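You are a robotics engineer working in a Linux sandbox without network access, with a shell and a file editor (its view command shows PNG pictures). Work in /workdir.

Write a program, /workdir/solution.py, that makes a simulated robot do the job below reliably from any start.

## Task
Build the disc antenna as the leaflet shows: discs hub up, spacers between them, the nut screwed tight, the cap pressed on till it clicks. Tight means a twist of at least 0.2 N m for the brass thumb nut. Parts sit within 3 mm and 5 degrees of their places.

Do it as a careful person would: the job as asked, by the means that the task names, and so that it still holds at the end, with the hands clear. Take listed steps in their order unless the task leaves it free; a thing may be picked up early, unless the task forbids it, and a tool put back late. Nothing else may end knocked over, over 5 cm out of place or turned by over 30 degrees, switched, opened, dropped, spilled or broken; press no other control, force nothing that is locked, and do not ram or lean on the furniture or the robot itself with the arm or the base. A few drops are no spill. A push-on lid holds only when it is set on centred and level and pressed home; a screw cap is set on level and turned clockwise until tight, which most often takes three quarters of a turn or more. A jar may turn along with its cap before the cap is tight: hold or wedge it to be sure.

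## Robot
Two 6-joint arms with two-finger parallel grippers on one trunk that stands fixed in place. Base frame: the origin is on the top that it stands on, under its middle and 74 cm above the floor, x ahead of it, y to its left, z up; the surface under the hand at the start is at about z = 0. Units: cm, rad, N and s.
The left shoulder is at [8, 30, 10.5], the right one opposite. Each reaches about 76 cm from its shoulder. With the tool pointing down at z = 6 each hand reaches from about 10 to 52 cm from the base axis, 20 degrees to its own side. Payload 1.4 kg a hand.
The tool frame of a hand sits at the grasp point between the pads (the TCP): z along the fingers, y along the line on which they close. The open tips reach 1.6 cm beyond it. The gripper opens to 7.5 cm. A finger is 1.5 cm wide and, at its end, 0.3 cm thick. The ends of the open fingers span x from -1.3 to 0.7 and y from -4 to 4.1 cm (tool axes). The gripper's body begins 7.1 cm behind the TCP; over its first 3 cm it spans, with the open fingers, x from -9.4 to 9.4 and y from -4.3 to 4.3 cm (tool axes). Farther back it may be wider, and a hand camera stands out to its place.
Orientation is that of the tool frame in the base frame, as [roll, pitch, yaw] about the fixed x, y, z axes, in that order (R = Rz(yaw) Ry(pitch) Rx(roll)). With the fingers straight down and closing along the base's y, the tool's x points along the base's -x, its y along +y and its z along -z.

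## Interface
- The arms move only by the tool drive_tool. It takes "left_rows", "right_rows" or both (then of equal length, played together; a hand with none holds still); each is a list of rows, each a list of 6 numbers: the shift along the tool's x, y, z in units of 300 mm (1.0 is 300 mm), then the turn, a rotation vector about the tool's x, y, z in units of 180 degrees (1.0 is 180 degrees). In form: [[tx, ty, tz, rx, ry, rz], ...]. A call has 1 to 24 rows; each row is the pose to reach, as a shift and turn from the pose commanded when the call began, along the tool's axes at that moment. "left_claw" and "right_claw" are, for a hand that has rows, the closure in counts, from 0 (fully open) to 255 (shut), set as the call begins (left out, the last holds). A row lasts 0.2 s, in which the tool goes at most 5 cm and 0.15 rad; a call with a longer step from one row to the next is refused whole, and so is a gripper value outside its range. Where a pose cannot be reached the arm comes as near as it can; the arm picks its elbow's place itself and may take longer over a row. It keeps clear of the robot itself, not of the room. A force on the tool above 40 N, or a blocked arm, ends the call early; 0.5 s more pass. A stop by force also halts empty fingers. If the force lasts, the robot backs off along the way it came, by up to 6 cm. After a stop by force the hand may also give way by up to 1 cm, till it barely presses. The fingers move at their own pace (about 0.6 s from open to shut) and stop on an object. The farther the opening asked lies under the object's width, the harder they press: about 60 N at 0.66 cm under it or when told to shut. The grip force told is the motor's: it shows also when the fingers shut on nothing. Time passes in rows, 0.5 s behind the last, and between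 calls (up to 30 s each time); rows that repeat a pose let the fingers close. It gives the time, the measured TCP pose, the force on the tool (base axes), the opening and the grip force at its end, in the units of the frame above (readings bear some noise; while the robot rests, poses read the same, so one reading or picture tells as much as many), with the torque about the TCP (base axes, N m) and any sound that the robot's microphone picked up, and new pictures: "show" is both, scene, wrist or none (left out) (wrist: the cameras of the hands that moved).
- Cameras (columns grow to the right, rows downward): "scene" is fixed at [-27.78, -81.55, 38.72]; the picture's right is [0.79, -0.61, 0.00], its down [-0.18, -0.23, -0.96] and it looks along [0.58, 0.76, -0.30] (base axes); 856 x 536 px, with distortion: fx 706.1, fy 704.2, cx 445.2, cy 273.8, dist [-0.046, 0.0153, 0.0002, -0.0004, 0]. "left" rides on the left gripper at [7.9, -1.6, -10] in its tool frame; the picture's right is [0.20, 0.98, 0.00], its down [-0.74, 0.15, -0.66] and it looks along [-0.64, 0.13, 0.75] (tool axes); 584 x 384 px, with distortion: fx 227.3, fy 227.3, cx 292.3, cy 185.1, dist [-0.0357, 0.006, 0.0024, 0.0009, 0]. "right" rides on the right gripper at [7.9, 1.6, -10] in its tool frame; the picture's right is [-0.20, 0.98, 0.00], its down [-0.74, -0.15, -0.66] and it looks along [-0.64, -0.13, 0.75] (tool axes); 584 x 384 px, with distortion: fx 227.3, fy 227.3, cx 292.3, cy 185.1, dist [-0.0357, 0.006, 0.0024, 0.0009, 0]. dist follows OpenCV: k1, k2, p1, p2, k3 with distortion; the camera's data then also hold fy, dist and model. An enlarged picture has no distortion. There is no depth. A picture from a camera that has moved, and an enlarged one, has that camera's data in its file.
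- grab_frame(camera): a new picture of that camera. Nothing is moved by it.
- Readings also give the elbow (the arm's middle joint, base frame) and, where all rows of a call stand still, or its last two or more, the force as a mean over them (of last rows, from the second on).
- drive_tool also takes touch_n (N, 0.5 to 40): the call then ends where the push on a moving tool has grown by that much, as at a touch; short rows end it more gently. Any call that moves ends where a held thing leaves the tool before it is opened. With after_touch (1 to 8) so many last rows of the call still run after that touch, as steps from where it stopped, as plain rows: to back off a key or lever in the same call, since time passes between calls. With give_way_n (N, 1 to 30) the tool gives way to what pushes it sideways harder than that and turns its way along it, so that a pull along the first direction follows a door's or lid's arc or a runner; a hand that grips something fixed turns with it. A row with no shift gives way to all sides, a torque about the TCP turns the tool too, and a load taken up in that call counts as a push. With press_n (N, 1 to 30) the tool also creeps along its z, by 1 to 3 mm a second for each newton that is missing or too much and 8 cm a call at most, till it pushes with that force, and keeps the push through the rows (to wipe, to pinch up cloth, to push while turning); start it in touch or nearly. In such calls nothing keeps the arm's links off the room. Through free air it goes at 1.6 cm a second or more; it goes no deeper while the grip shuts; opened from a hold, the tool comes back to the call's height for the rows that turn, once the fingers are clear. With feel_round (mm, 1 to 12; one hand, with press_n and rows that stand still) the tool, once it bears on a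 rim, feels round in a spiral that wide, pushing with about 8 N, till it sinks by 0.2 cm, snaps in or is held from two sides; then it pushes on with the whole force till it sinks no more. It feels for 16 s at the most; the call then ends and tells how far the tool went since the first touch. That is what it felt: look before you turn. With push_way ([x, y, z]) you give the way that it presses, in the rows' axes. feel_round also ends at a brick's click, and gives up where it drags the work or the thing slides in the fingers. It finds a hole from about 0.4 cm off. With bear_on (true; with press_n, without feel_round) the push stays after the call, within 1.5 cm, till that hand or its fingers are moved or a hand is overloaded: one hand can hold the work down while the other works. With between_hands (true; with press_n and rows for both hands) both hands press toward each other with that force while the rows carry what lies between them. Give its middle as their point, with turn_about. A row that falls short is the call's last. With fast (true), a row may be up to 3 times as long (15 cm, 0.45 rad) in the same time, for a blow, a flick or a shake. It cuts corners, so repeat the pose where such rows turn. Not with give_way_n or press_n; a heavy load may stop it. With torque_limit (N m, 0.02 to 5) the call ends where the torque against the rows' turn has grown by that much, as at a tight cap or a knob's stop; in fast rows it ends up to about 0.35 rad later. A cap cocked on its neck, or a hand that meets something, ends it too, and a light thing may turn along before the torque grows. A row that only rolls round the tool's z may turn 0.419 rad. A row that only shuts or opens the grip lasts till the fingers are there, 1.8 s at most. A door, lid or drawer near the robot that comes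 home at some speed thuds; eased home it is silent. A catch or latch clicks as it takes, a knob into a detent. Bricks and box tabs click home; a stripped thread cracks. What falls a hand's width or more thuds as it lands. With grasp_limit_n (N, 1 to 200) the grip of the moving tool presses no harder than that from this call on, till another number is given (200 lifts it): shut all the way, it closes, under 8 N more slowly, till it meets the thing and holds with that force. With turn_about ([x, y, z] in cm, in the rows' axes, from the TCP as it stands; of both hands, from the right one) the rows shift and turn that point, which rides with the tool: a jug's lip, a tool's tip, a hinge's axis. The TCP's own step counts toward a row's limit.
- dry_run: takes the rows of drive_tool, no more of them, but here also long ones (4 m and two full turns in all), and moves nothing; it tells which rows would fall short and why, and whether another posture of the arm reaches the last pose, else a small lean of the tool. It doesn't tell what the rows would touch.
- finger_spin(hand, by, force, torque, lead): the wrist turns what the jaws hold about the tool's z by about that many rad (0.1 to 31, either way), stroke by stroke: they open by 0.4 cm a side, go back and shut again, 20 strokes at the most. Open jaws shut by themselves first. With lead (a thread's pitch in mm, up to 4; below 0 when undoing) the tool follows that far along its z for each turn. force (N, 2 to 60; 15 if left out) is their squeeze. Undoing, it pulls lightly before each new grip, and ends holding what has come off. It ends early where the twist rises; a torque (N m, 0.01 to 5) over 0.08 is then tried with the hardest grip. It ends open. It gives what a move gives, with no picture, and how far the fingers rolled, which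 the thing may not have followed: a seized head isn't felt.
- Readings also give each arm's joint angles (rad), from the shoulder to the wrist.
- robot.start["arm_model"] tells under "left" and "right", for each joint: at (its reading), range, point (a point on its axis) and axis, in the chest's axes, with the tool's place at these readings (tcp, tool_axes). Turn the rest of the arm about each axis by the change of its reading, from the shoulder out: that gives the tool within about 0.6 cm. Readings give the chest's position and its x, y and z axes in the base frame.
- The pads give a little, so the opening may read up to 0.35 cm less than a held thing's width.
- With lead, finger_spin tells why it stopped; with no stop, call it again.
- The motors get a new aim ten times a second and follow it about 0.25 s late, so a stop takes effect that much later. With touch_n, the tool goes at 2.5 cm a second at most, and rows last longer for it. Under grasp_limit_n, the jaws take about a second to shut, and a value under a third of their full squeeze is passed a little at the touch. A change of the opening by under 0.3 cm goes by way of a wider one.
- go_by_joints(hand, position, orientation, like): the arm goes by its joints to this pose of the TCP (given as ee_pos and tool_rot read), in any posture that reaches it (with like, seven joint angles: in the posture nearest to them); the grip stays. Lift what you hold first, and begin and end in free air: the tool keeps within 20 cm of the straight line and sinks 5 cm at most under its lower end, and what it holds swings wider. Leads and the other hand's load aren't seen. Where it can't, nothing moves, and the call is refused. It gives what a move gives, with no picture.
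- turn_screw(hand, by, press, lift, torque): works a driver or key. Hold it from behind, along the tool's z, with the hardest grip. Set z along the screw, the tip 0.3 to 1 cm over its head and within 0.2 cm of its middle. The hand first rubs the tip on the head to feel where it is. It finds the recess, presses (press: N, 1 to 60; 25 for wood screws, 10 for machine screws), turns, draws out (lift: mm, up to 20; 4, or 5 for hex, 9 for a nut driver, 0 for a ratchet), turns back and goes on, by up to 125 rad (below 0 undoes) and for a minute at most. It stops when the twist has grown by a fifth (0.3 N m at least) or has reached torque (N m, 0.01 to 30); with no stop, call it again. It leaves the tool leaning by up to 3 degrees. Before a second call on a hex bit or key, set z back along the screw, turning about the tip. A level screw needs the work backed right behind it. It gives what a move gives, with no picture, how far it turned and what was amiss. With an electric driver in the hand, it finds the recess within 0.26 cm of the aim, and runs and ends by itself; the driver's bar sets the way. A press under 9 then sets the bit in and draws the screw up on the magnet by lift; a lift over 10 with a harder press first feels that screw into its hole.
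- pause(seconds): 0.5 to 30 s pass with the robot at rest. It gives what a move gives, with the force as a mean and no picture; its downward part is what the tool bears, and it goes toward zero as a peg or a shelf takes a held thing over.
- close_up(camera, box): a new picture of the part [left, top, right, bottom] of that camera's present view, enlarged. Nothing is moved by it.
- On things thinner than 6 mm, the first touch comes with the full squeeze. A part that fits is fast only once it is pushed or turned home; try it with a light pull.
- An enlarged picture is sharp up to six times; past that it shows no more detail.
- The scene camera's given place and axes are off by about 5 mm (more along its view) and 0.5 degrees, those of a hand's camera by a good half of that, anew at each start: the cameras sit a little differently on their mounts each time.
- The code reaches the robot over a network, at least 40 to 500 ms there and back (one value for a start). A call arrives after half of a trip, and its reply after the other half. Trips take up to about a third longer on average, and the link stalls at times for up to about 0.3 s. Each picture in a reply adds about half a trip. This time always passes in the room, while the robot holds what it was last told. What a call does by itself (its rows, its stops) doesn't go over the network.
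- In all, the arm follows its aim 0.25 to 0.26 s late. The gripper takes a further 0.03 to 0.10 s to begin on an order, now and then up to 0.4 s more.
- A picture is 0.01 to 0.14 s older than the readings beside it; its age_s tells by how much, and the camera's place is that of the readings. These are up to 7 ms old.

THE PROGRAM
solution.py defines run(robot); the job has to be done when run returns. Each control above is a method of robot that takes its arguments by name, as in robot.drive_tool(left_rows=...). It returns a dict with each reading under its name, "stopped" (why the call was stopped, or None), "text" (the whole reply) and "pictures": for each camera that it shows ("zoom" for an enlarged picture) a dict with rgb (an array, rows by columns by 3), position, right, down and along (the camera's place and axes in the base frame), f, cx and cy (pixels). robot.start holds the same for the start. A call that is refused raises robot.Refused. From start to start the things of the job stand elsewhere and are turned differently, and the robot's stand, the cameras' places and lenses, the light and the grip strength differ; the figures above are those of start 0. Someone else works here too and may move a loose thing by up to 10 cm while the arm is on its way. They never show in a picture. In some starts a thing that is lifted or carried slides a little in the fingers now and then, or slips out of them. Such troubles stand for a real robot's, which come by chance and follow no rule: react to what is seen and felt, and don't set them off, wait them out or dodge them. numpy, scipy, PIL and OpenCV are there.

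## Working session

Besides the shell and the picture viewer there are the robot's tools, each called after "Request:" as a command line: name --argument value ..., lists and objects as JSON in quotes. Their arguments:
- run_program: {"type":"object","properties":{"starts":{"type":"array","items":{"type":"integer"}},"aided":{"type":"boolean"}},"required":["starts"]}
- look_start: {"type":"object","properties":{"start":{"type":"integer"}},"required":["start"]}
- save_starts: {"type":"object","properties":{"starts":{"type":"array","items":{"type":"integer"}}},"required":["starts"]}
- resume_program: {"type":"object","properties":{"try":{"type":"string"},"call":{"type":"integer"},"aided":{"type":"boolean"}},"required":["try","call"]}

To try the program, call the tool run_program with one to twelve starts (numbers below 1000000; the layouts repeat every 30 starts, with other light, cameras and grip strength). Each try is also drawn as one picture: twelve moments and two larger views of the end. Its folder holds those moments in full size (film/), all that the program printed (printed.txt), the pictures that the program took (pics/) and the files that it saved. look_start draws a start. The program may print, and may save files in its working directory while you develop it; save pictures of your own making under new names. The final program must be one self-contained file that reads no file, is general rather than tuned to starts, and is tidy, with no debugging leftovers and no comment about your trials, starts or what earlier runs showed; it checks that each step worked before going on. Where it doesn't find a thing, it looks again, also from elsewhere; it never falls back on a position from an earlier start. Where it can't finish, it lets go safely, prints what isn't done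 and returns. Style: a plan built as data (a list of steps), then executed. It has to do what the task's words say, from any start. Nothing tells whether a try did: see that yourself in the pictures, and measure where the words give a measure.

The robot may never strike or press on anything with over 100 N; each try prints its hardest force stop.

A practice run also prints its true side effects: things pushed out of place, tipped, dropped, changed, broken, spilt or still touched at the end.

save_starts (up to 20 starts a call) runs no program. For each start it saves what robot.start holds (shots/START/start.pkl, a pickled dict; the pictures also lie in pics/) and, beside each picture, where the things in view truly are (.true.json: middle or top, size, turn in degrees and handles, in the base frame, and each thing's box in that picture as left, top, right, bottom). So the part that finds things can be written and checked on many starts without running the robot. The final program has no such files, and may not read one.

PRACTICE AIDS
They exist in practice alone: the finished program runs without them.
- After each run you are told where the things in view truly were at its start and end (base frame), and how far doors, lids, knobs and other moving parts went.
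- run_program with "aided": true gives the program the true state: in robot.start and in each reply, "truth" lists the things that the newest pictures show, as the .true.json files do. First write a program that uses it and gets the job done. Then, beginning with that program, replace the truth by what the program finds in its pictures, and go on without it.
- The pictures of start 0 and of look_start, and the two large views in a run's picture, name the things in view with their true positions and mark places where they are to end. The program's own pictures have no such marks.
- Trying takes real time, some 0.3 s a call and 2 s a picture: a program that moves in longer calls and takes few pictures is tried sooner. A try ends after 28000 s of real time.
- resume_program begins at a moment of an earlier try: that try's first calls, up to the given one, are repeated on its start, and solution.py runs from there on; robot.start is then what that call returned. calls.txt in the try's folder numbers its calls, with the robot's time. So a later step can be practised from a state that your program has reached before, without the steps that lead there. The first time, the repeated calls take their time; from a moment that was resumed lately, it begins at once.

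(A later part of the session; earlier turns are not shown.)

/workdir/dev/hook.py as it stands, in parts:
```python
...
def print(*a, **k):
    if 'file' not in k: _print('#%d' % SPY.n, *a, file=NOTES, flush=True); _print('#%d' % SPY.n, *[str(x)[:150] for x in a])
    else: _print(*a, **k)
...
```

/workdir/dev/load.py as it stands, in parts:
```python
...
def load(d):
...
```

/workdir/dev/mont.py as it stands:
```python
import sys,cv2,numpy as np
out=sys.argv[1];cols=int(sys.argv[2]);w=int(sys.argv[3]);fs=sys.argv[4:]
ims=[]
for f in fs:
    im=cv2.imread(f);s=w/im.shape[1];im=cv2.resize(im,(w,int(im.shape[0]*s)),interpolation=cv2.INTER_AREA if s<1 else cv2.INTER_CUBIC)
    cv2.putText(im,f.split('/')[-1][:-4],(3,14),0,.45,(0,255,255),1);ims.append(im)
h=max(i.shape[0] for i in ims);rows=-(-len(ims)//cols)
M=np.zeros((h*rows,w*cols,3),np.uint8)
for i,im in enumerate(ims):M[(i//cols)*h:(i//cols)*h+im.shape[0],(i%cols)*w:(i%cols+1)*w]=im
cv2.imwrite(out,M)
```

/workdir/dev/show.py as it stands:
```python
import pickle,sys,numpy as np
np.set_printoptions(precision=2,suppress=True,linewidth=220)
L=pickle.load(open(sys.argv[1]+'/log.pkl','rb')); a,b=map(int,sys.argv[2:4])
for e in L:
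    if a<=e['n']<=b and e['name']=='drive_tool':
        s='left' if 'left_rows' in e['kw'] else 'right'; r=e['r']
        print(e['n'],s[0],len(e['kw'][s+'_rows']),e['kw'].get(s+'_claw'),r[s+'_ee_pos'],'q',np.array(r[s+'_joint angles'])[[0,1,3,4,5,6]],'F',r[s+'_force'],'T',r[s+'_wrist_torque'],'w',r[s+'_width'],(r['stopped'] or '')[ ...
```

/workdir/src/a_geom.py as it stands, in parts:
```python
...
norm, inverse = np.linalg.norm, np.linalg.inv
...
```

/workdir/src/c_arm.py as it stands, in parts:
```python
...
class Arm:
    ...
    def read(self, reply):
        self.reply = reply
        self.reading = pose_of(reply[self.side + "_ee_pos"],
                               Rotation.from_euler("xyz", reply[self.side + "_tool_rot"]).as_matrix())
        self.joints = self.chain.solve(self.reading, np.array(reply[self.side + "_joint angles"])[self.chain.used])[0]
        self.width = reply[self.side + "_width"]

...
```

```bash
cd /workdir && R=runs/031_start37; python dev/mont.py /tmp/a.png 3 584 $R/o0033_rod.jpg $R/o0035_rod.jpg $R/o0037_rod.jpg $R/o0039_rod.jpg $R/o0048_rod.jpg $R/o0050_rod.jpg; python dev/show.py $R 28 50; cat dev/views.py; grep -i "rod\|foot" $R/printed.txt | head -5 | cut -c1-300
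```

```text
29 l 5 None [22.79, 20.62, 23.39] q [ 0.5  -0.48  1.77  1.36  1.56 -0.02] F [-3.0, -0.4, -4.9] T [-0.1, -0.04, 0.05] w 0.16 
30 l 14 248 [20.49, 37.36, 16.24] q [-0.47 -0.26  1.9   1.48  1.58  0.04] F [0.0, -0.2, 1.5] T [0.05, -0.05, 0.08] w 0.16 
31 r 8 None [28.42, -41.51, 24.92] q [-0.45 -0.38  1.71  1.18  1.61  0.  ] F [-0.3, -1.6, -3.2] T [0.07, 0.11, -0.06] w 0.16 
32 r 20 None [25.06, 9.38, 24.52] q [ 1.14  0.39  0.92  1.25  1.62 -0.01] F [-3.9, -8.0, -7.6] T [0.1, 0.07, 0.03] w 0.16 
34 r 6 None [17.88, 14.37, 25.77] q [ 1.33  0.52  0.68  1.33  1.62 -0.07] F [-2.5, -8.9, -6.1] T [0.06, 0.03, -0.05] w 0.16 
36 r 5 None [24.54, 12.23, 25.76] q [ 1.18  0.55  0.64  1.36  1.62 -0.07] F [-4.1, -9.0, -7.7] T [0.08, -0.05, -0.07] w 0.16 
38 r 4 None [24.56, 12.45, 19.61] q [ 1.18  0.39  1.15  1.    1.62 -0.07] F [3.6, 9.7, 5.4] T [-0.15, -0.01, 0.0] w 0.16 
40 r 5 None [25.4, 11.8, 25.99] q [ 1.16  0.53  0.66  1.34  1.62 -0.07] F [-4.3, -9.3, -8.0] T [0.06, -0.02, 0.01] w 0.16 
41 l 3 248 [20.87, 37.19, 16.34] q [-0.46 -0.26  1.89  1.47  1.57  0.02] F [2.3, 2.6, 2.1] T [0.02, 0.07, 0.04] w 0.16 
42 r 21 248 [21.4, -39.39, 16.5] q [-0.48 -0.27  1.89  1.41  1.64 -0.04] F [2.6, -1.5, 2.5] T [-0.04, 0.03, 0.03] w 0.16 
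43 r 17 248 [25.45, -30.64, 16.78] q [ 0.11 -0.27  1.87  1.44  1.54 -0.86] F [1.4, -0.7, 1.3] T [0.01, -0.01, -0.07] w 0.16 
45 r 17 248 [21.75, -39.12, 16.51] q [-0.47 -0.28  1.89  1.4   1.62 -0.04] F [-2.4, 2.2, -4.0] T [0.06, -0.01, 0.08] w 0.16 
46 r 8 None [28.19, -42.29, 25.21] q [-0.46 -0.38  1.7   1.18  1.62 -0.07] F [-2.1, 0.2, -4.1] T [0.09, 0.05, -0.02] w 0.16 
47 r 21 None [28.12, 10.81, 25.89] q [ 1.1   0.49  0.73  1.27  1.62 -0.07] F [-4.2, -8.0, -7.8] T [0.04, -0.01, 0.02] w 0.16 
49 r 4 None [31.49, 8.93, 25.99] q [ 1.01  0.49  0.73  1.27  1.62 -0.08] F [0.5, 0.8, 2.8] T [0.07, -0.01, -0.1] w 0.16 
import sys; sys.path[:0]=['dev']
from dims import *
def saved(f):
    d=pickle.load(open(f,'rb')); p=d['picture']
    if p['rgb'].ndim<3: p['rgb']=cv2.imdecode(p['rgb'],1); d['blocked']=np.unpackbits(d['blocked']).reshape(p['rgb'].shape[:2])
    v=View(p,d['eye'],d['axes']); v.blocked=np.float32(d['blocked']); v.tool=d['tool']
    return v,[Fit(*x) for x in d['fits']]
#40 find the rod with the right hand: the rod is not seen where it was
#50 find the rod with the right hand: the rod is not seen where it was
#60 find the rod with the right hand: the rod is not seen where it was
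#70 find the rod with the right hand: the rod is not seen where it was
#80 find the rod with the right hand: the rod is not seen where it was
```

View /tmp/a.png

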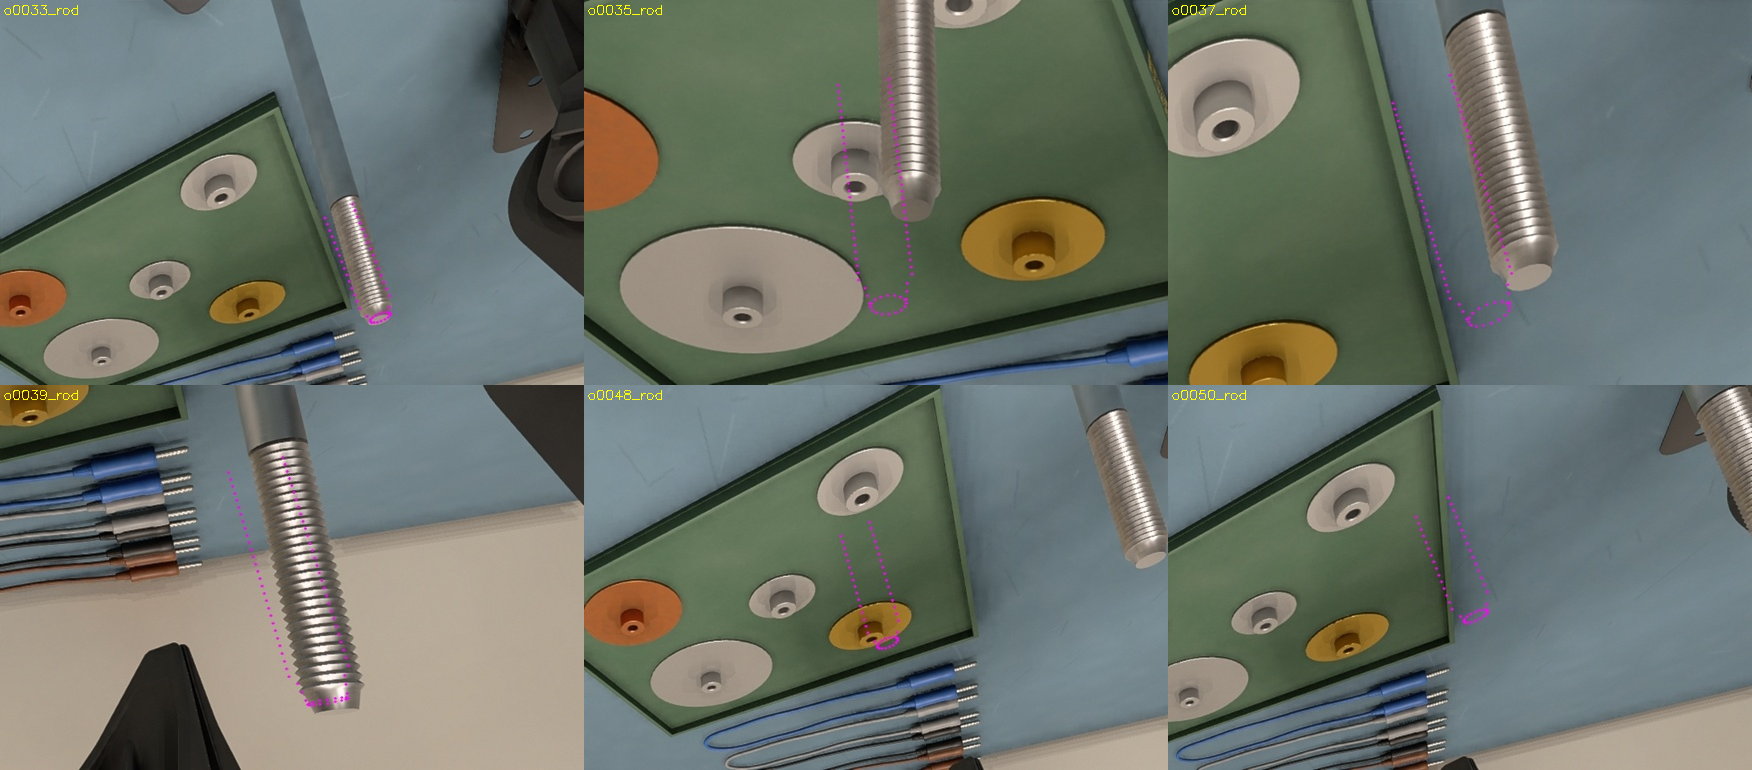

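```bash
cd /workdir && cat > /tmp/t.py <<'E'
import pickle,sys,numpy as np
L=pickle.load(open('runs/031_start48/log.pkl','rb'))
for e in L:
    if e['n'] in (247,248):
        print(e['n'],e['name'],e['r'].keys())
        for t in e['r'].get('truth',[])[:6]: print(t)
E
python /tmp/t.py; sed -n 150,166p runs/031_start48/notes.txt | cut -c1-200
```

```text
247 close_up dict_keys(['stopped', 'text', '5.89 times; it has an f, cx and cy of its own', 'truth'])
{'name': 'antenna foot', 'centre': [13.8, 7.2, 10.4], 'size': [11.0, 11.0, 20.7], 'yaw': -47.0, 'tilt': 0, 'foot_top_z': [0.0, 20.7]}
{'name': 'large silver disc', 'centre': [13.7, 7.2, 3.2], 'size': [9.6, 9.6, 1.2], 'yaw': -179.0, 'tilt': 0, 'foot_top_z': [2.6, 3.8]}
{'name': 'short white spacer', 'centre': [13.7, 7.2, 4.4], 'size': [1.5, 1.5, 1.1], 'yaw': -34.0, 'tilt': 0, 'foot_top_z': [3.8, 4.9]}
{'name': 'copper disc', 'centre': [13.7, 7.2, 5.5], 'size': [6.8, 6.8, 1.2], 'yaw': -160.0, 'tilt': 0, 'foot_top_z': [4.9, 6.1]}
{'name': 'short white spacer', 'centre': [13.7, 7.1, 6.6], 'size': [1.5, 1.5, 1.1], 'yaw': 56.0, 'tilt': 0, 'foot_top_z': [6.1, 7.2]}
{'name': 'gold disc', 'centre': [14.1, 7.0, 21.5], 'size': [5.4, 5.4, 1.2], 'yaw': 157.0, 'tilt': 0, 'foot_top_z': [20.9, 22.1]}
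248 drive_tool dict_keys(['stopped', 'text', 't', 'left_ee_pos', 'left_tool_rot', 'left_force', 'left_wrist_torque', 'left_width', 'left_grasp_force', 'left_joint angles', 'left_elbow', 'right_ee_pos', 'right_tool_rot', 'right_force', 'right_wrist_torque', 'right_width', 'right_grasp_force', 'right_joint angles', 'right_elbow', "left joints allow a turn about the tool's z of", 'chest position', 'chest axes', 'truth'])
{'name': 'antenna foot', 'centre': [13.8, 7.2, 10.4], 'size': [11.0, 11.0, 20.7], 'yaw': -47.0, 'tilt': 0, 'foot_top_z': [0.0, 20.7]}
{'name': 'large silver disc', 'centre': [13.7, 7.2, 3.2], 'size': [9.6, 9.6, 1.2], 'yaw': -179.0, 'tilt': 0, 'foot_top_z': [2.6, 3.8]}
{'name': 'short white spacer', 'centre': [13.7, 7.2, 4.4], 'size': [1.5, 1.5, 1.1], 'yaw': -34.0, 'tilt': 0, 'foot_top_z': [3.8, 4.9]}
{'name': 'copper disc', 'centre': [13.7, 7.2, 5.5], 'size': [6.8, 6.8, 1.2], 'yaw': -160.0, 'tilt': 0, 'foot_top_z': [4.9, 6.1]}
{'name': 'short white spacer', 'centre': [13.7, 7.1, 6.6], 'size': [1.5, 1.5, 1.1], 'yaw': 56.0, 'tilt': 0, 'foot_top_z': [6.1, 7.2]}
{'name': 'gold disc', 'centre': [14.1, 7.1, 21.3], 'size': [5.4, 5.4, 1.2], 'yaw': 157.0, 'tilt': 1, 'foot_top_z': [20.7, 22.0]}
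#223       learn [-0.08 -0.3  -0.02] chi 0.7
#226 inspect gold disc score 0.74 [ 0.04 -0.1   0.08] [0.16 0.17]
#226       learn [-0.08 -0.16 -0.17] chi 0.6
#229 down [ 0.03 -0.18  0.02 -0.02  0.24 -0.49]
#230 gripped 1.46 50.80
#233 held score 0.74 [0.48 0.   1.95] [-0.07 -0.16  0.  ] [-0.05  0.29  0.03] 1.46
#235 held score 0.73 [0.48 0.01 1.96] [-0.    0.    0.01] [-0.02  0.04  0.02] 1.46
#236 rod ('score 17.6', array([ 0.11, -0.02, -0.11]), array([ 0.03, -0.  ,  0.  ]))
#236       learn [-0.02  0.11  0.11 -0.01  0.02] chi 1.7
#238 rod ('score 17.9', array([ 0.09, -0.  ,  0.11]), array([-0.11,  0.01,  0.  ]))
#238       learn [-0.03  0.08 -0.11  0.03 -0.11] chi 2.3
#242 rod ('score 11.5', array([ 0.24,  0.17, -0.18]), array([-0.1 , -0.01,  0.  ]))
#242       learn [-0.25  0.16  0.18  0.05 -0.09] chi 14.7
#246 held score 0.71 [0.48 0.01 1.96] [ 0.01  0.   -0.  ] [-0.07  0.1   0.04] 1.46
#247 shaft score 0.92 0.03
#251 enter (0, 0) [ 0.43  0.05 -0.1  -0.09 -1.88  0.11] [-2.99 -0.75 11.9 ]
#251 MISSED
```

```bash
cd /workdir && cat > dev/enter.py <<'E'
import pickle,sys,re,numpy as np
np.set_printoptions(precision=2,suppress=True,linewidth=220)
for R in sys.argv[1:]:
    L={e['n']:e for e in pickle.load(open(R+'/log.pkl','rb'))}
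    lines=open(R+'/notes.txt').read().split('\n'); print(R)
    for i,l in enumerate(lines):
        if 'enter (0, 0)' not in l: continue
        n=int(l.split()[0][1:]); 
        step=[x for x in lines[:i] if '=====' in x][-1].split('===== ')[1].split(' real')[0][11:]
        j=max(k for k in range(i) if 'held score' in lines[k]); m=int(lines[j].split()[0][1:])
        e=L[m]; side=e['kw']['camera']; T=e['r'].get('truth',[])
        foot=[t for t in T if t['name']=='antenna foot']; part=[t for t in T if t['foot_top_z'][0]>20.3]
        if not foot or not part: print(step,'no truth'); continue
        f=np.array(foot[0]['centre'][:2]); p=np.array(part[0]['centre'][:2]); root=np.array([6,30 if side=='left' else -30])
        u=(f-root)/np.linalg.norm(f-root); v=np.array([-u[1],u[0]])
        k=max(k for k in range(j) if 'held score' in lines[k])
        rods=[]
        for x in lines[k:i]:
            g=re.search(r"rod \('score ([\d.]+)', array\(\[([^\]]*)\]",x) or re.search(r"on rod .* score ([\d.]+) \[([^\]]*)\]",x)
            if g: rods.append('%s:%+.2f'%(g.group(1),float(g.group(2).replace(',',' ').split()[0])))
            elif 'rod None' in x: rods.append('None')
        tries=0; 
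        for x in lines[i:]:
            if 'enter' in x: tries+=1
            if 'lowered' in x or 'press ' in x or 'does not' in x: break
        print('  %-26s %s #%d r=%.0f true rad %+.2f lat %+.2f z %.1f tries %d'%(step,side[0],m,np.linalg.norm(f-root),(p-f)@u,(p-f)@v,part[0]['foot_top_z'][0],tries),' '.join(rods))
E
python dev/enter.py runs/031_start{32,33,39,46,48} runs/029_start3
```

```text
runs/031_start32
  large silver disc          l #68 r=45 true rad +0.09 lat -0.03 z 20.8 tries 1 18.0:+0.07 18.1:-0.02
  first white spacer         r #112 r=23 true rad +0.07 lat -0.07 z 20.9 tries 1 17.7:-0.01 17.9:+0.03 17.8:-0.06 18.0:-0.05
  copper disc                l #155 r=45 true rad +0.00 lat +0.00 z 20.7 tries 1 18.1:+0.19 18.0:-0.03
  second white spacer        r #199 r=23 true rad +0.00 lat +0.00 z 20.9 tries 1 17.9:+0.09 18.0:+0.06 18.0:-0.02 17.9:-0.03
  gold disc                  l #243 r=45 true rad +0.00 lat +0.00 z 20.8 tries 1 18.1:+0.14 18.1:-0.02 14.3:-0.01
  first black spacer         r #286 r=23 true rad +0.07 lat -0.07 z 21.0 tries 1 17.7:+0.03 17.9:+0.01 17.6:+0.01 17.9:-0.01
  first small silver disc    l #387 r=45 true rad -0.06 lat +0.13 z 20.7 tries 1 18.1:+0.15 18.1:-0.09 18.0:+0.00
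  second black spacer        r #430 r=23 true rad -0.07 lat -0.07 z 20.9 tries 1 17.5:-0.11 17.9:+0.02 17.2:-0.03 17.9:-0.02
  second small silver disc   l #489 r=45 true rad +0.00 lat +0.00 z 20.8 tries 1 18.1:+0.10 18.1:+0.04 17.9:-0.01
  third black spacer         r #532 r=23 true rad -0.07 lat -0.07 z 21.0 tries 1 17.7:+0.01 17.9:-0.01 17.5:+0.01 17.9:+0.01
  third small silver disc    r #578 r=23 true rad -0.01 lat -0.14 z 20.9 tries 1 17.7:+0.01 18.0:-0.01 17.9:-0.01
  nut                        r #616 r=23 true rad +0.21 lat -0.08 z 20.9 tries 1 0.79:+0.01 0.76:+0.04 0.74:-0.02
  e cap till it clicks       r #895 r=23 true rad -0.08 lat -0.06 z 21.0 tries 1 0.85:-0.05 0.80:+0.09 0.80:+0.01
runs/031_start33
  large silver disc          l #77 r=52 true rad -0.08 lat +0.06 z 20.7 tries 1 18.1:+0.00 18.1:-0.01
  first white spacer         r #120 r=39 true rad -0.10 lat -0.17 z 21.0 tries 1 17.9:+0.02 18.0:+0.08 17.9:-0.09 18.0:-0.05
  copper disc                l #163 r=52 true rad +0.00 lat +0.00 z 20.7 tries 1 18.1:+0.18 18.1:-0.00
  second white spacer        r #206 r=39 true rad +0.00 lat +0.00 z 20.9 tries 1 17.9:-0.02 18.1:-0.08 17.9:+0.06 18.0:+0.03
  gold disc                  l #250 r=52 true rad +0.13 lat +0.15 z 20.9 tries 1 18.1:+0.14 18.1:+0.06 18.0:+0.07
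  first black spacer         r #293 r=39 true rad +0.00 lat +0.00 z 21.0 tries 1 17.9:+0.04 18.1:+0.11 17.7:-0.05 18.0:-0.00
  first small silver disc    l #337 r=52 true rad +0.05 lat +0.22 z 20.8 tries 1 18.1:+0.06 18.1:+0.07 18.1:+0.09
  second black spacer        r #380 r=39 true rad -0.09 lat +0.05 z 20.9 tries 1 17.8:-0.09 18.1:+0.07 17.8:-0.04 18.0:-0.01
  second small silver disc   l #424 r=52 true rad -0.01 lat +0.14 z 20.8 tries 1 18.1:-0.07 18.1:+0.12 18.1:+0.05
  third black spacer         r #471 r=39 true rad +0.00 lat +0.00 z 20.9 tries 1 17.9:-0.09 18.1:-0.00 17.6:-0.05 18.0:-0.02
  third small silver disc    r #516 r=39 true rad +0.00 lat +0.00 z 21.0 tries 1 17.9:-0.04 18.1:-0.02 17.8:-0.06
  nut                        r #557 r=39 true rad -0.03 lat +0.14 z 21.0 tries 7 0.74:-0.00 0.73:-0.00 0.72:+0.01
  nut                        r #627 r=39 true rad -0.05 lat -0.09 z 21.2 tries 1 0.73:+0.04 0.72:-0.03 0.72:-0.02
  e cap till it clicks       r #904 r=39 true rad -0.09 lat +0.05 z 21.0 tries 1 0.80:+0.09 0.73:-0.01 0.74:-0.00
runs/031_start39
  large silver disc          l #73 r=33 true rad -0.14 lat -0.00 z 20.9 tries 1 18.2:-0.05 18.2:+0.06
  first white spacer         r #116 r=42 true rad +0.00 lat +0.00 z 20.9 tries 1 18.1:-0.08 18.1:+0.05 18.1:+0.00 18.2:-0.01
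  copper disc                l #159 r=33 true rad +0.00 lat -0.14 z 20.9 tries 1 18.2:+0.07 18.2:+0.10
  second white spacer        r #202 r=42 true rad -0.08 lat -0.05 z 20.9 tries 1 18.0:+0.00 18.1:-0.05 18.1:+0.03 18.2:+0.01
  gold disc                  l #246 r=33 true rad -0.21 lat +0.06 z 21.0 tries 1 18.2:+0.21 18.2:-0.11 16.1:-0.22
  first black spacer         r #289 r=42 true rad -0.14 lat +0.03 z 20.9 tries 1 18.0:+0.01 18.2:+0.06 17.9:-0.03 18.2:+0.04
  first small silver disc    l #333 r=33 true rad -0.14 lat -0.00 z 20.9 tries 1 18.2:+0.06 18.2:+0.03 18.2:+0.01
  second black spacer        r #376 r=42 true rad +0.00 lat +0.00 z 21.1 tries 1 18.0:-0.02 18.2:+0.05 18.1:-0.01 18.2:+0.02
  second small silver disc   l #420 r=33 true rad -0.07 lat +0.07 z 20.9 tries 1 18.2:+0.05 18.2:+0.03 18.2:-0.00
  third black spacer         r #463 r=42 true rad -0.08 lat -0.05 z 20.9 tries 1 17.7:-0.06 18.2:+0.02 17.9:-0.09 18.2:+0.02
  third small silver disc    r #506 r=42 true rad +0.00 lat +0.00 z 20.9 tries 1 16.1:-0.20 18.2:+0.06 18.1:+0.01
  nut                        r #544 r=42 true rad +0.14 lat -0.03 z 20.9 tries 1 0.80:+0.01 0.75:+0.03 0.74:-0.01
  e cap till it clicks       r #852 r=42 true rad +0.00 lat +0.00 z 21.0 tries 1 0.82:+0.04 0.84:+0.01 0.82:-0.02
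runs/031_start46
  large silver disc          l #73 r=43 true rad +0.17 lat +0.11 z 20.7 tries 1 17.5:+0.06 18.1:+0.02
  first white spacer         r #116 r=52 true rad +0.28 lat -0.00 z 20.9 tries 1 17.9:+0.05 18.1:-0.07 17.9:+0.04 17.9:-0.05
  copper disc                l #159 r=43 true rad +0.12 lat +0.19 z 20.8 tries 1 17.5:+0.13 18.1:+0.05
  second white spacer        r #202 r=52 true rad +0.14 lat +0.14 z 21.3 tries 3 18.0:+0.05 18.1:-0.06 17.9:+0.09 17.9:+0.03
  gold disc                  l #262 r=43 true rad +0.06 lat +0.28 z 20.9 tries 1 17.5:+0.02 18.1:+0.04 14.4:-0.03
  first black spacer         r #305 r=52 true rad +0.21 lat -0.07 z 21.0 tries 1 17.9:+0.13 18.1:+0.05 17.9:+0.00 17.9:-0.01
  first small silver disc    l #361 r=43 true rad +0.08 lat +0.05 z 20.8 tries 1 17.5:+0.01 18.1:+0.04 17.1:+0.03
  second black spacer        r #404 r=52 true rad +0.21 lat -0.07 z 20.9 tries 3 17.9:+0.08 18.0:+0.06 17.9:+0.03 17.9:-0.01
  second small silver disc   l #464 r=43 true rad +0.12 lat +0.19 z 21.1 tries 1 17.6:+0.03 18.1:+0.01 17.1:+0.02
  third black spacer         r #507 r=52 true rad +0.28 lat -0.00 z 20.9 tries 1 17.9:+0.03 18.0:-0.04 17.9:+0.03 17.9:-0.02
  third small silver disc    r #550 r=52 true rad +0.28 lat -0.00 z 20.8 tries 1 17.9:+0.06 None 17.9:+0.05
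  nut                        r #588 r=52 true rad +0.49 lat -0.08 z 20.8 tries 7 0.76:+0.06 0.75:-0.02 0.75:-0.02
runs/031_start48
  large silver disc          l #70 r=24 true rad +0.03 lat +0.09 z 20.8 tries 1 17.7:+0.01 17.9:+0.10
  first white spacer         r #113 r=38 true rad -0.02 lat +0.10 z 20.8 tries 1 18.1:-0.03 18.1:-0.07 18.0:+0.08 18.1:+0.06
  copper disc                l #159 r=24 true rad +0.00 lat +0.00 z 20.9 tries 1 17.6:+0.06 17.9:-0.16
  second white spacer        r #202 r=38 true rad -0.02 lat +0.10 z 21.0 tries 1 18.0:-0.15 18.1:-0.15 18.0:+0.02 18.1:+0.05
  gold disc                  l #246 r=24 true rad +0.29 lat +0.22 z 20.9 tries 7 17.6:+0.11 17.9:+0.09 11.5:+0.24
  gold disc                  l #319 r=24 true rad +0.35 lat +0.09 z 20.7 tries 7 17.7:-0.04 18.0:+0.09 11.6:+0.20
  first black spacer         r #410 r=38 true rad -0.12 lat +0.08 z 21.0 tries 1 17.9:-0.03 18.1:+0.01 17.7:-0.01 18.1:+0.03
  first small silver disc    l #454 r=24 true rad +0.06 lat +0.19 z 20.9 tries 3 17.7:+0.07 18.0:+0.09 13.3:-0.08
  second black spacer        r #513 r=38 true rad -0.02 lat +0.10 z 21.0 tries 1 17.8:-0.04 18.1:-0.07 17.7:+0.02 18.1:+0.06
  second small silver disc   l #557 r=24 true rad +0.06 lat +0.19 z 20.9 tries 1 17.7:+0.05 17.9:-0.11 13.1:+0.01
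  third black spacer         r #600 r=38 true rad -0.02 lat +0.10 z 21.0 tries 1 17.8:-0.03 18.1:-0.06 17.8:+0.03 18.1:+0.06
  third small silver disc    r #643 r=38 true rad +0.10 lat +0.02 z 20.8 tries 1 18.0:+0.20 18.1:+0.11 18.0:+0.00
  nut                        r #681 r=38 true rad +0.10 lat +0.02 z 20.9 tries 1 0.84:+0.03 0.77:-0.00 0.79:-0.01
  e cap till it clicks       r #1083 r=38 true rad +0.00 lat +0.00 z 20.9 tries 1 0.88:+0.01 0.85:+0.03 0.85:+0.00Traceback (most recent call last):
  File "/workdir/dev/enter.py", line 5, in <module>
    lines=open(R+'/notes.txt').read().split('\n'); print(R)
          ~~~~^^^^^^^^^^^^^^^^
FileNotFoundError: [Errno 2] No such file or directory: 'runs/029_start3/notes.txt'
```

```bash
cd /workdir && sed -n 340,402p runs/031_start33/notes.txt | cut -c1-170; R=runs/031_start33; python dev/mont.py /tmp/a.png 3 584 $R/o0557_held.jpg $R/o0558_onrod.jpg $R/o0559_shaft.jpg $R/o0565_held.jpg $R/o0596_held.jpg $R/o0598_held.jpg
```

```text
#532 inspect brass thumb nut score 0.28 [ 0.18  0.68 -0.32] [1.01 1.83]
#534 sighting 0.33 [ 41.74 -39.28   0.4 ]
#535 inspect brass thumb nut score 0.88 [-0.38  0.24  0.16] [-0.04  0.49]
#535       learn [-0.16  0.04 -0.49] chi 1.3
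#535 azimuth 0 0.00 lean 32.00 []
#537 inspect brass thumb nut score 0.86 [0.   0.01 0.02] [-0.11  0.05]
#537       learn [-0.02  0.11 -0.05] chi 0.0
#540 inspect brass thumb nut score 0.79 [-0.05 -0.03 -0.06] [-0.19  0.04]
#540       learn [ 0.06  0.19 -0.04] chi 0.2
#543 down [ 0.08 -0.04 -0.01  0.12  0.03 -0.01]
#544 gripped 2.44 54.00
#547 held score 0.73 [ 0.77 -0.    1.83] [ 0.05 -0.01 -0.04] [-0.1   0.41  0.06] 2.44
#549 held score 0.77 [ 0.74 -0.    1.86] [-0.02 -0.    0.03] [-0.    0.06  0.  ] 2.44
#550 on rod small silver disc score 0.74 [-0.    0.04  0.02] [0.04 0.21 0.  ]
#550       learn [ 0.02 -0.03 -0.02  0.07 -0.2 ] chi 0.7
#553 on rod small silver disc score 0.73 [-0.    0.08  0.1 ] [-0.15  0.18  0.  ]
#553       learn [ 0.04 -0.07 -0.1   0.22 -0.07] chi 3.6
#557 held score 0.72 [0.86 0.01 1.71] [ 0.11  0.02 -0.15] [-0.05  1.09  0.03] 2.44
#558 on rod small silver disc score 0.72 [0.01 0.05 0.11] [-0.14  0.17  0.  ]
#558       learn [ 0.02 -0.05 -0.11  0.21 -0.07] chi 3.6
#559 shaft score 0.86 0.00
#563 enter (0, 0) [ 0.03 -0.04 -0.13 -0.19 -1.02  0.17] [-0.19 -0.12 11.9 ]
#563 MISSED
#565 held score 0.75 [ 0.75 -0.01  1.86] [-0.11 -0.02  0.15] [ 0.13 -0.96 -0.08] 2.44
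#571 enter (0.18, 0) [ 0.03 -0.09 -0.16 -0.17 -0.88 -0.19] [-0.59  0.37  7.8 ]
#571 MISSED
#573 held score 0.75 [ 0.75 -0.01  1.86] [-0.  0.  0.] [-0.02  0.03  0.01] 2.44
#579 enter (-0.18, 0) [-0.05  0.02 -0.19 -0.04 -0.97  0.1 ] [ 0.12 -0.19 12.7 ]
#579 MISSED
#581 held score 0.75 [ 0.75 -0.01  1.85] [ 0.    0.   -0.01] [ 0.01  0.02 -0.  ] 2.43
#587 enter (0, 0.18) [-0.03  0.03 -0.16 -0.08 -0.66 -0.02] [ 2.06 -0.11  9.9 ]
#587 MISSED
#589 held score 0.74 [ 0.75 -0.01  1.85] [ 0. -0. -0.] [ 0.03  0.03 -0.02] 2.43
#595 enter (0, -0.18) [ 0.01 -0.04 -0.79  0.11  0.07 -0.27] [5.6  0.28 3.6 ]
#596 held score 0.66 [0.91 0.04 1.65] [ 0.15  0.05 -0.2 ] [ 0.48  1.   -0.31] 2.43
#596 MISSED
#598 held score 0.71 [0.85 0.01 1.72] [-0.06 -0.03  0.07] [-0.63  0.06  0.42] 2.43
#604 enter (0.36, 0) [ 0.06 -0.05 -0.11 -0.07 -1.06  0.  ] [-2.83 -0.    8.4 ]
#604 MISSED
#606 held score 0.76 [ 0.76 -0.01  1.85] [-0.09 -0.02  0.13] [ 0.16 -0.87 -0.11] 2.43
#612 enter (-0.36, 0) [ 0.02  0.02 -0.15 -0.09 -0.79 -0.02] [0.96 0.22 9.8 ]
#612 MISSED
#614 held score 0.75 [ 0.76 -0.01  1.85] [ 0.01  0.   -0.01] [-0.02  0.01  0.01] 2.43
#614 put on the nut: the brass thumb nut does not go over the rod's tip
#617 held score 0.76 [ 0.77 -0.01  1.83] [ 0.01  0.   -0.01] [ 0.05 -0.13 -0.03] 2.43
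#619 held score 0.77 [ 0.76 -0.01  1.85] [-0.01 -0.    0.02] [-0.09  0.12  0.06] 2.43
#620 on rod small silver disc score 0.73 [ 0.04 -0.01  0.01] [0.01 0.14 0.  ]
#620       learn [-0.04 -0.01 -0.01  0.07 -0.12] chi 0.4
#623 on rod small silver disc score 0.72 [-0.03 -0.16  0.1 ] [-0.16  0.18  0.  ]
#623       learn [-0.05  0.15 -0.1   0.23 -0.07] chi 7.9
#627 held score 0.71 [0.86 0.01 1.71] [ 0.1   0.02 -0.14] [-0.09  1.08  0.06] 2.43
#628 on rod small silver disc score 0.72 [-0.02  0.02  0.05] [-0.19  0.19  0.  ]
#628       learn [ 0.03 -0.01 -0.05  0.26 -0.06] chi 1.6
#629 shaft score 0.86 0.00
#633 enter (0, 0) [-0.07  0.   -0.71  0.11  0.14 -0.52] [6.25 0.59 4.1 ]
#634 held score 0.73 [0.79 0.   1.81] [-0.07 -0.01  0.1 ] [ 0.07 -1.05 -0.05] 2.42
#636 lowered 2.28 2.18 [5.3, 2.1, 6.6]
#639 on rod brass thumb nut score 0.79 [0.08 0.08 0.13] [ 0.01 -0.49  0.  ]
#639       learn [-0.02 -0.11 -0.13 -0.26  0.41] chi 4.2
#640 ===== screw the nut tight real 883 cpu 40
#640 stroke right 19 34.00
#640   go via 2 room -0.7
#642 nut 0.80 disc 0.76 gap 0.55 [ 0.04 -0.03  0.1 ]
```

View /tmp/a.png

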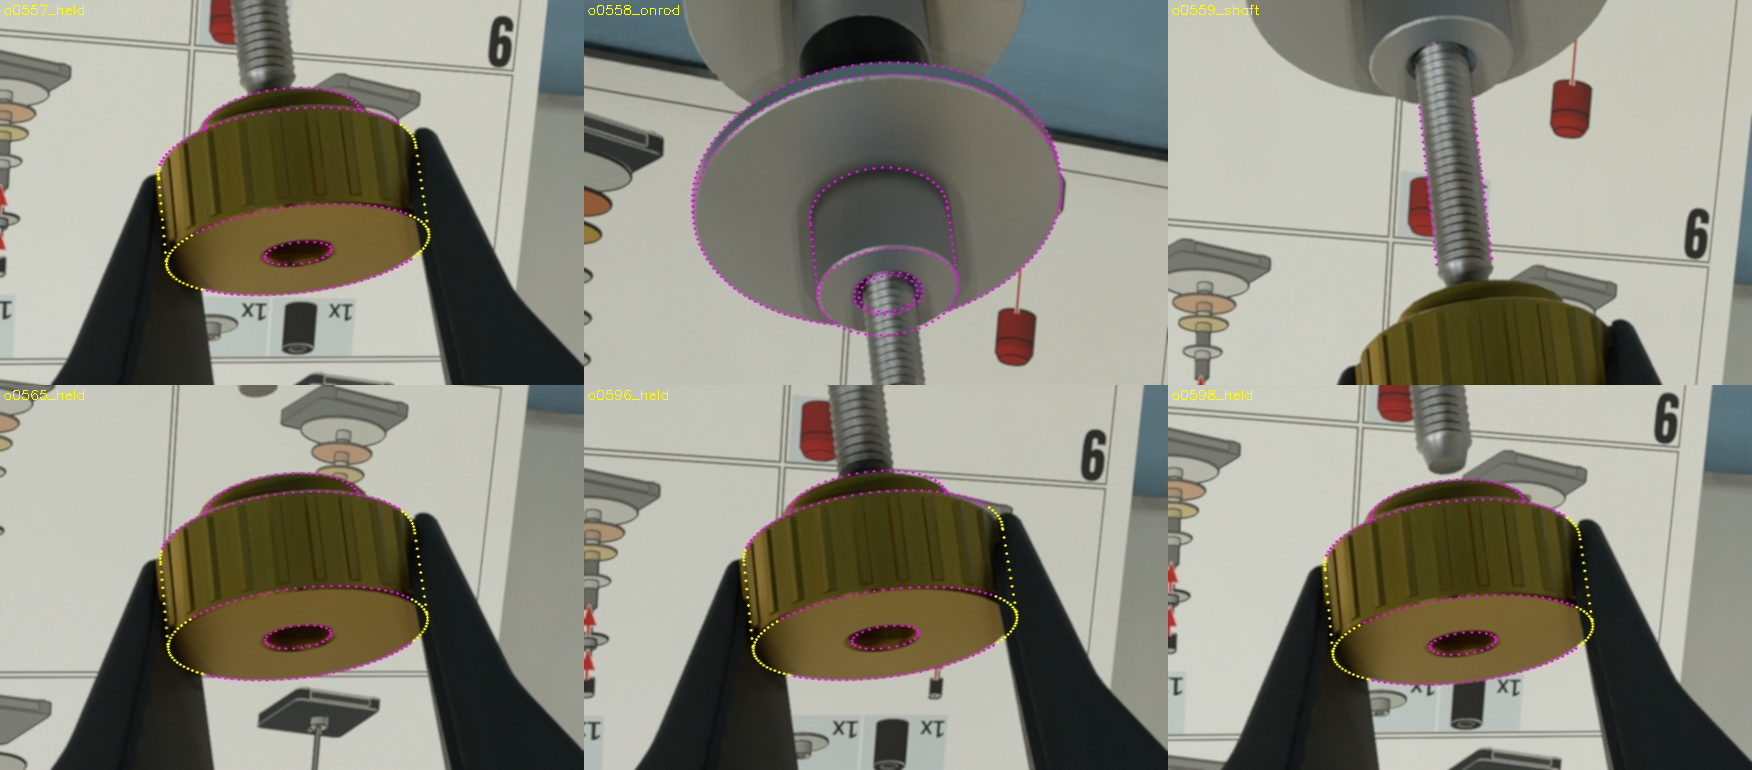

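```bash
cd /workdir && cat > dev/heldstat.py <<'E'
import pickle,sys,re,numpy as np,collections
np.set_printoptions(precision=2,suppress=True,linewidth=220)
first=collections.defaultdict(list); later=collections.defaultdict(list)
for R in sys.argv[1:]:
    step=None; fresh=False
    for l in open(R+'/notes.txt'):
        if '=====' in l: step=re.sub('first |second |third ','',l.split('===== ')[1].split(' real')[0][11:])
        if 'gripped' in l: fresh=True
        g=re.search(r'held score ([\d.]+) \[([^\]]*)\] \[([^\]]*)\] \[([^\]]*)\]',l)
        if g:
            b,d,a=[np.array(g.group(i).split(),float) for i in (2,3,4)]
            s=b-np.array([7.9,0,-10]); s[1]=0; s/=np.linalg.norm(s); p=np.array([s[2],0,-s[0]])
            (first if fresh else later)[step].append([d@s,d@p,d[1],a[1],a[0],float(g.group(1))]); 
            if fresh: print(R[-2:],step,np.array(first[step][-1])) if abs(d@s)>0.15 or abs(d@p)>0.1 else 0
            fresh=False
print('sight perp y pitch roll score')
for k in first:
    for n,D in (('first',first),('later',later)):
        x=np.array(D[k]); print('%-18s'%k,n,len(x),'mean',x.mean(0),'sd',x.std(0),'max',np.abs(x).max(0)[:5],'minscore',x[:,5].min())
E
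python dev/heldstat.py runs/031_start{32,33,39,46,48}
```

```text
32 black spacer [-0.21  0.01  0.06  0.64  0.02  0.92]
32 small silver disc [ 0.02 -0.11  0.03  0.39  0.41  0.74]
32 small silver disc [-0.15  0.11  0.12  1.06  0.24  0.72]
32 black spacer [-0.21 -0.04 -0.09  0.3  -0.11  0.93]
33 e cap till it clicks [ 0.18  0.06 -0.08 -0.69  0.32  0.88]
39 gold disc [-0.19  0.13 -0.03  0.05 -0.01  0.75]
39 e cap till it clicks [ 0.09 -0.16 -0.06 -0.91  0.07  0.91]
46 white spacer [-0.21  0.05 -0.13  1.05 -0.09  0.83]
46 black spacer [-0.18 -0.04 -0.    0.35 -0.15  0.9 ]
46 nut [-0.29  0.06  0.12  0.76  0.03  0.72]
sight perp y pitch roll score
large silver disc  first 5 mean [-0.06 -0.    0.01  0.36 -0.06  0.84] sd [0.05 0.03 0.04 0.12 0.11 0.02] max [0.12 0.06 0.05 0.48 0.2 ] minscore 0.82
large silver disc  later 15 mean [-0.    0.    0.    0.03 -0.02  0.84] sd [0.01 0.   0.   0.05 0.04 0.02] max [0.01 0.01 0.   0.15 0.11] minscore 0.8
white spacer       first 10 mean [-0.03 -0.02 -0.03  0.36  0.25  0.76] sd [0.09 0.04 0.09 1.26 0.25 0.06] max [0.21 0.09 0.21 3.15 0.66] minscore 0.66
white spacer       later 32 mean [-0.02  0.    0.    0.09 -0.11  0.72] sd [0.07 0.01 0.01 0.54 0.26 0.05] max [0.19 0.02 0.03 1.54 0.87] minscore 0.65
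copper disc        first 5 mean [-0.02  0.02  0.03  0.35 -0.02  0.77] sd [0.05 0.03 0.04 0.15 0.2  0.02] max [0.09 0.07 0.07 0.56 0.3 ] minscore 0.74
copper disc        later 15 mean [ 0.   -0.    0.   -0.    0.    0.78] sd [0.   0.   0.   0.02 0.05 0.01] max [0.01 0.   0.   0.04 0.13] minscore 0.76
gold disc          first 5 mean [-0.05  0.01  0.    0.27 -0.08  0.74] sd [0.09 0.08 0.09 0.12 0.15 0.01] max [0.19 0.13 0.16 0.42 0.27] minscore 0.72
gold disc          later 31 mean [-0.    0.    0.    0.08 -0.02  0.73] sd [0.   0.   0.   0.1  0.02 0.02] max [0.01 0.01 0.   0.32 0.07] minscore 0.7
black spacer       first 15 mean [-0.12 -0.01 -0.03  0.58 -0.12  0.92] sd [0.05 0.03 0.05 0.35 0.25 0.02] max [0.21 0.07 0.12 1.46 0.83] minscore 0.88
black spacer       later 47 mean [-0.    0.   -0.    0.01 -0.02  0.88] sd [0.01 0.   0.   0.08 0.11 0.03] max [0.02 0.   0.01 0.36 0.31] minscore 0.83
small silver disc  first 17 mean [-0.06  0.    0.01  0.57  0.02  0.74] sd [0.04 0.06 0.05 0.25 0.38 0.02] max [0.15 0.11 0.12 1.11 0.69] minscore 0.68
small silver disc  later 51 mean [ 0.03 -0.05 -0.02 -0.63  0.    0.71] sd [0.2  0.19 0.09 2.56 0.29 0.11] max [ 1.1   0.81  0.41 17.16  1.65] minscore 0.29
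nut                first 5 mean [-0.12  0.01 -0.01  0.29 -0.01  0.76] sd [0.09 0.04 0.08 0.27 0.05 0.03] max [0.29 0.06 0.12 0.76 0.1 ] minscore 0.72
nut                later 32 mean [-0.    0.   -0.    0.03  0.01  0.74] sd [0.08 0.01 0.02 0.44 0.16 0.02] max [0.25 0.03 0.05 1.09 0.63] minscore 0.66
e cap till it clicks first 4 mean [ 0.1  -0.03 -0.03 -0.93  0.3   0.9 ] sd [0.05 0.08 0.06 0.15 0.14 0.03] max [0.18 0.16 0.08 1.08 0.44] minscore 0.86
e cap till it clicks later 12 mean [-0.   -0.    0.   -0.04  0.01  0.85] sd [0.01 0.   0.   0.04 0.08 0.04] max [0.02 0.01 0.   0.12 0.14] minscore 0.76
```

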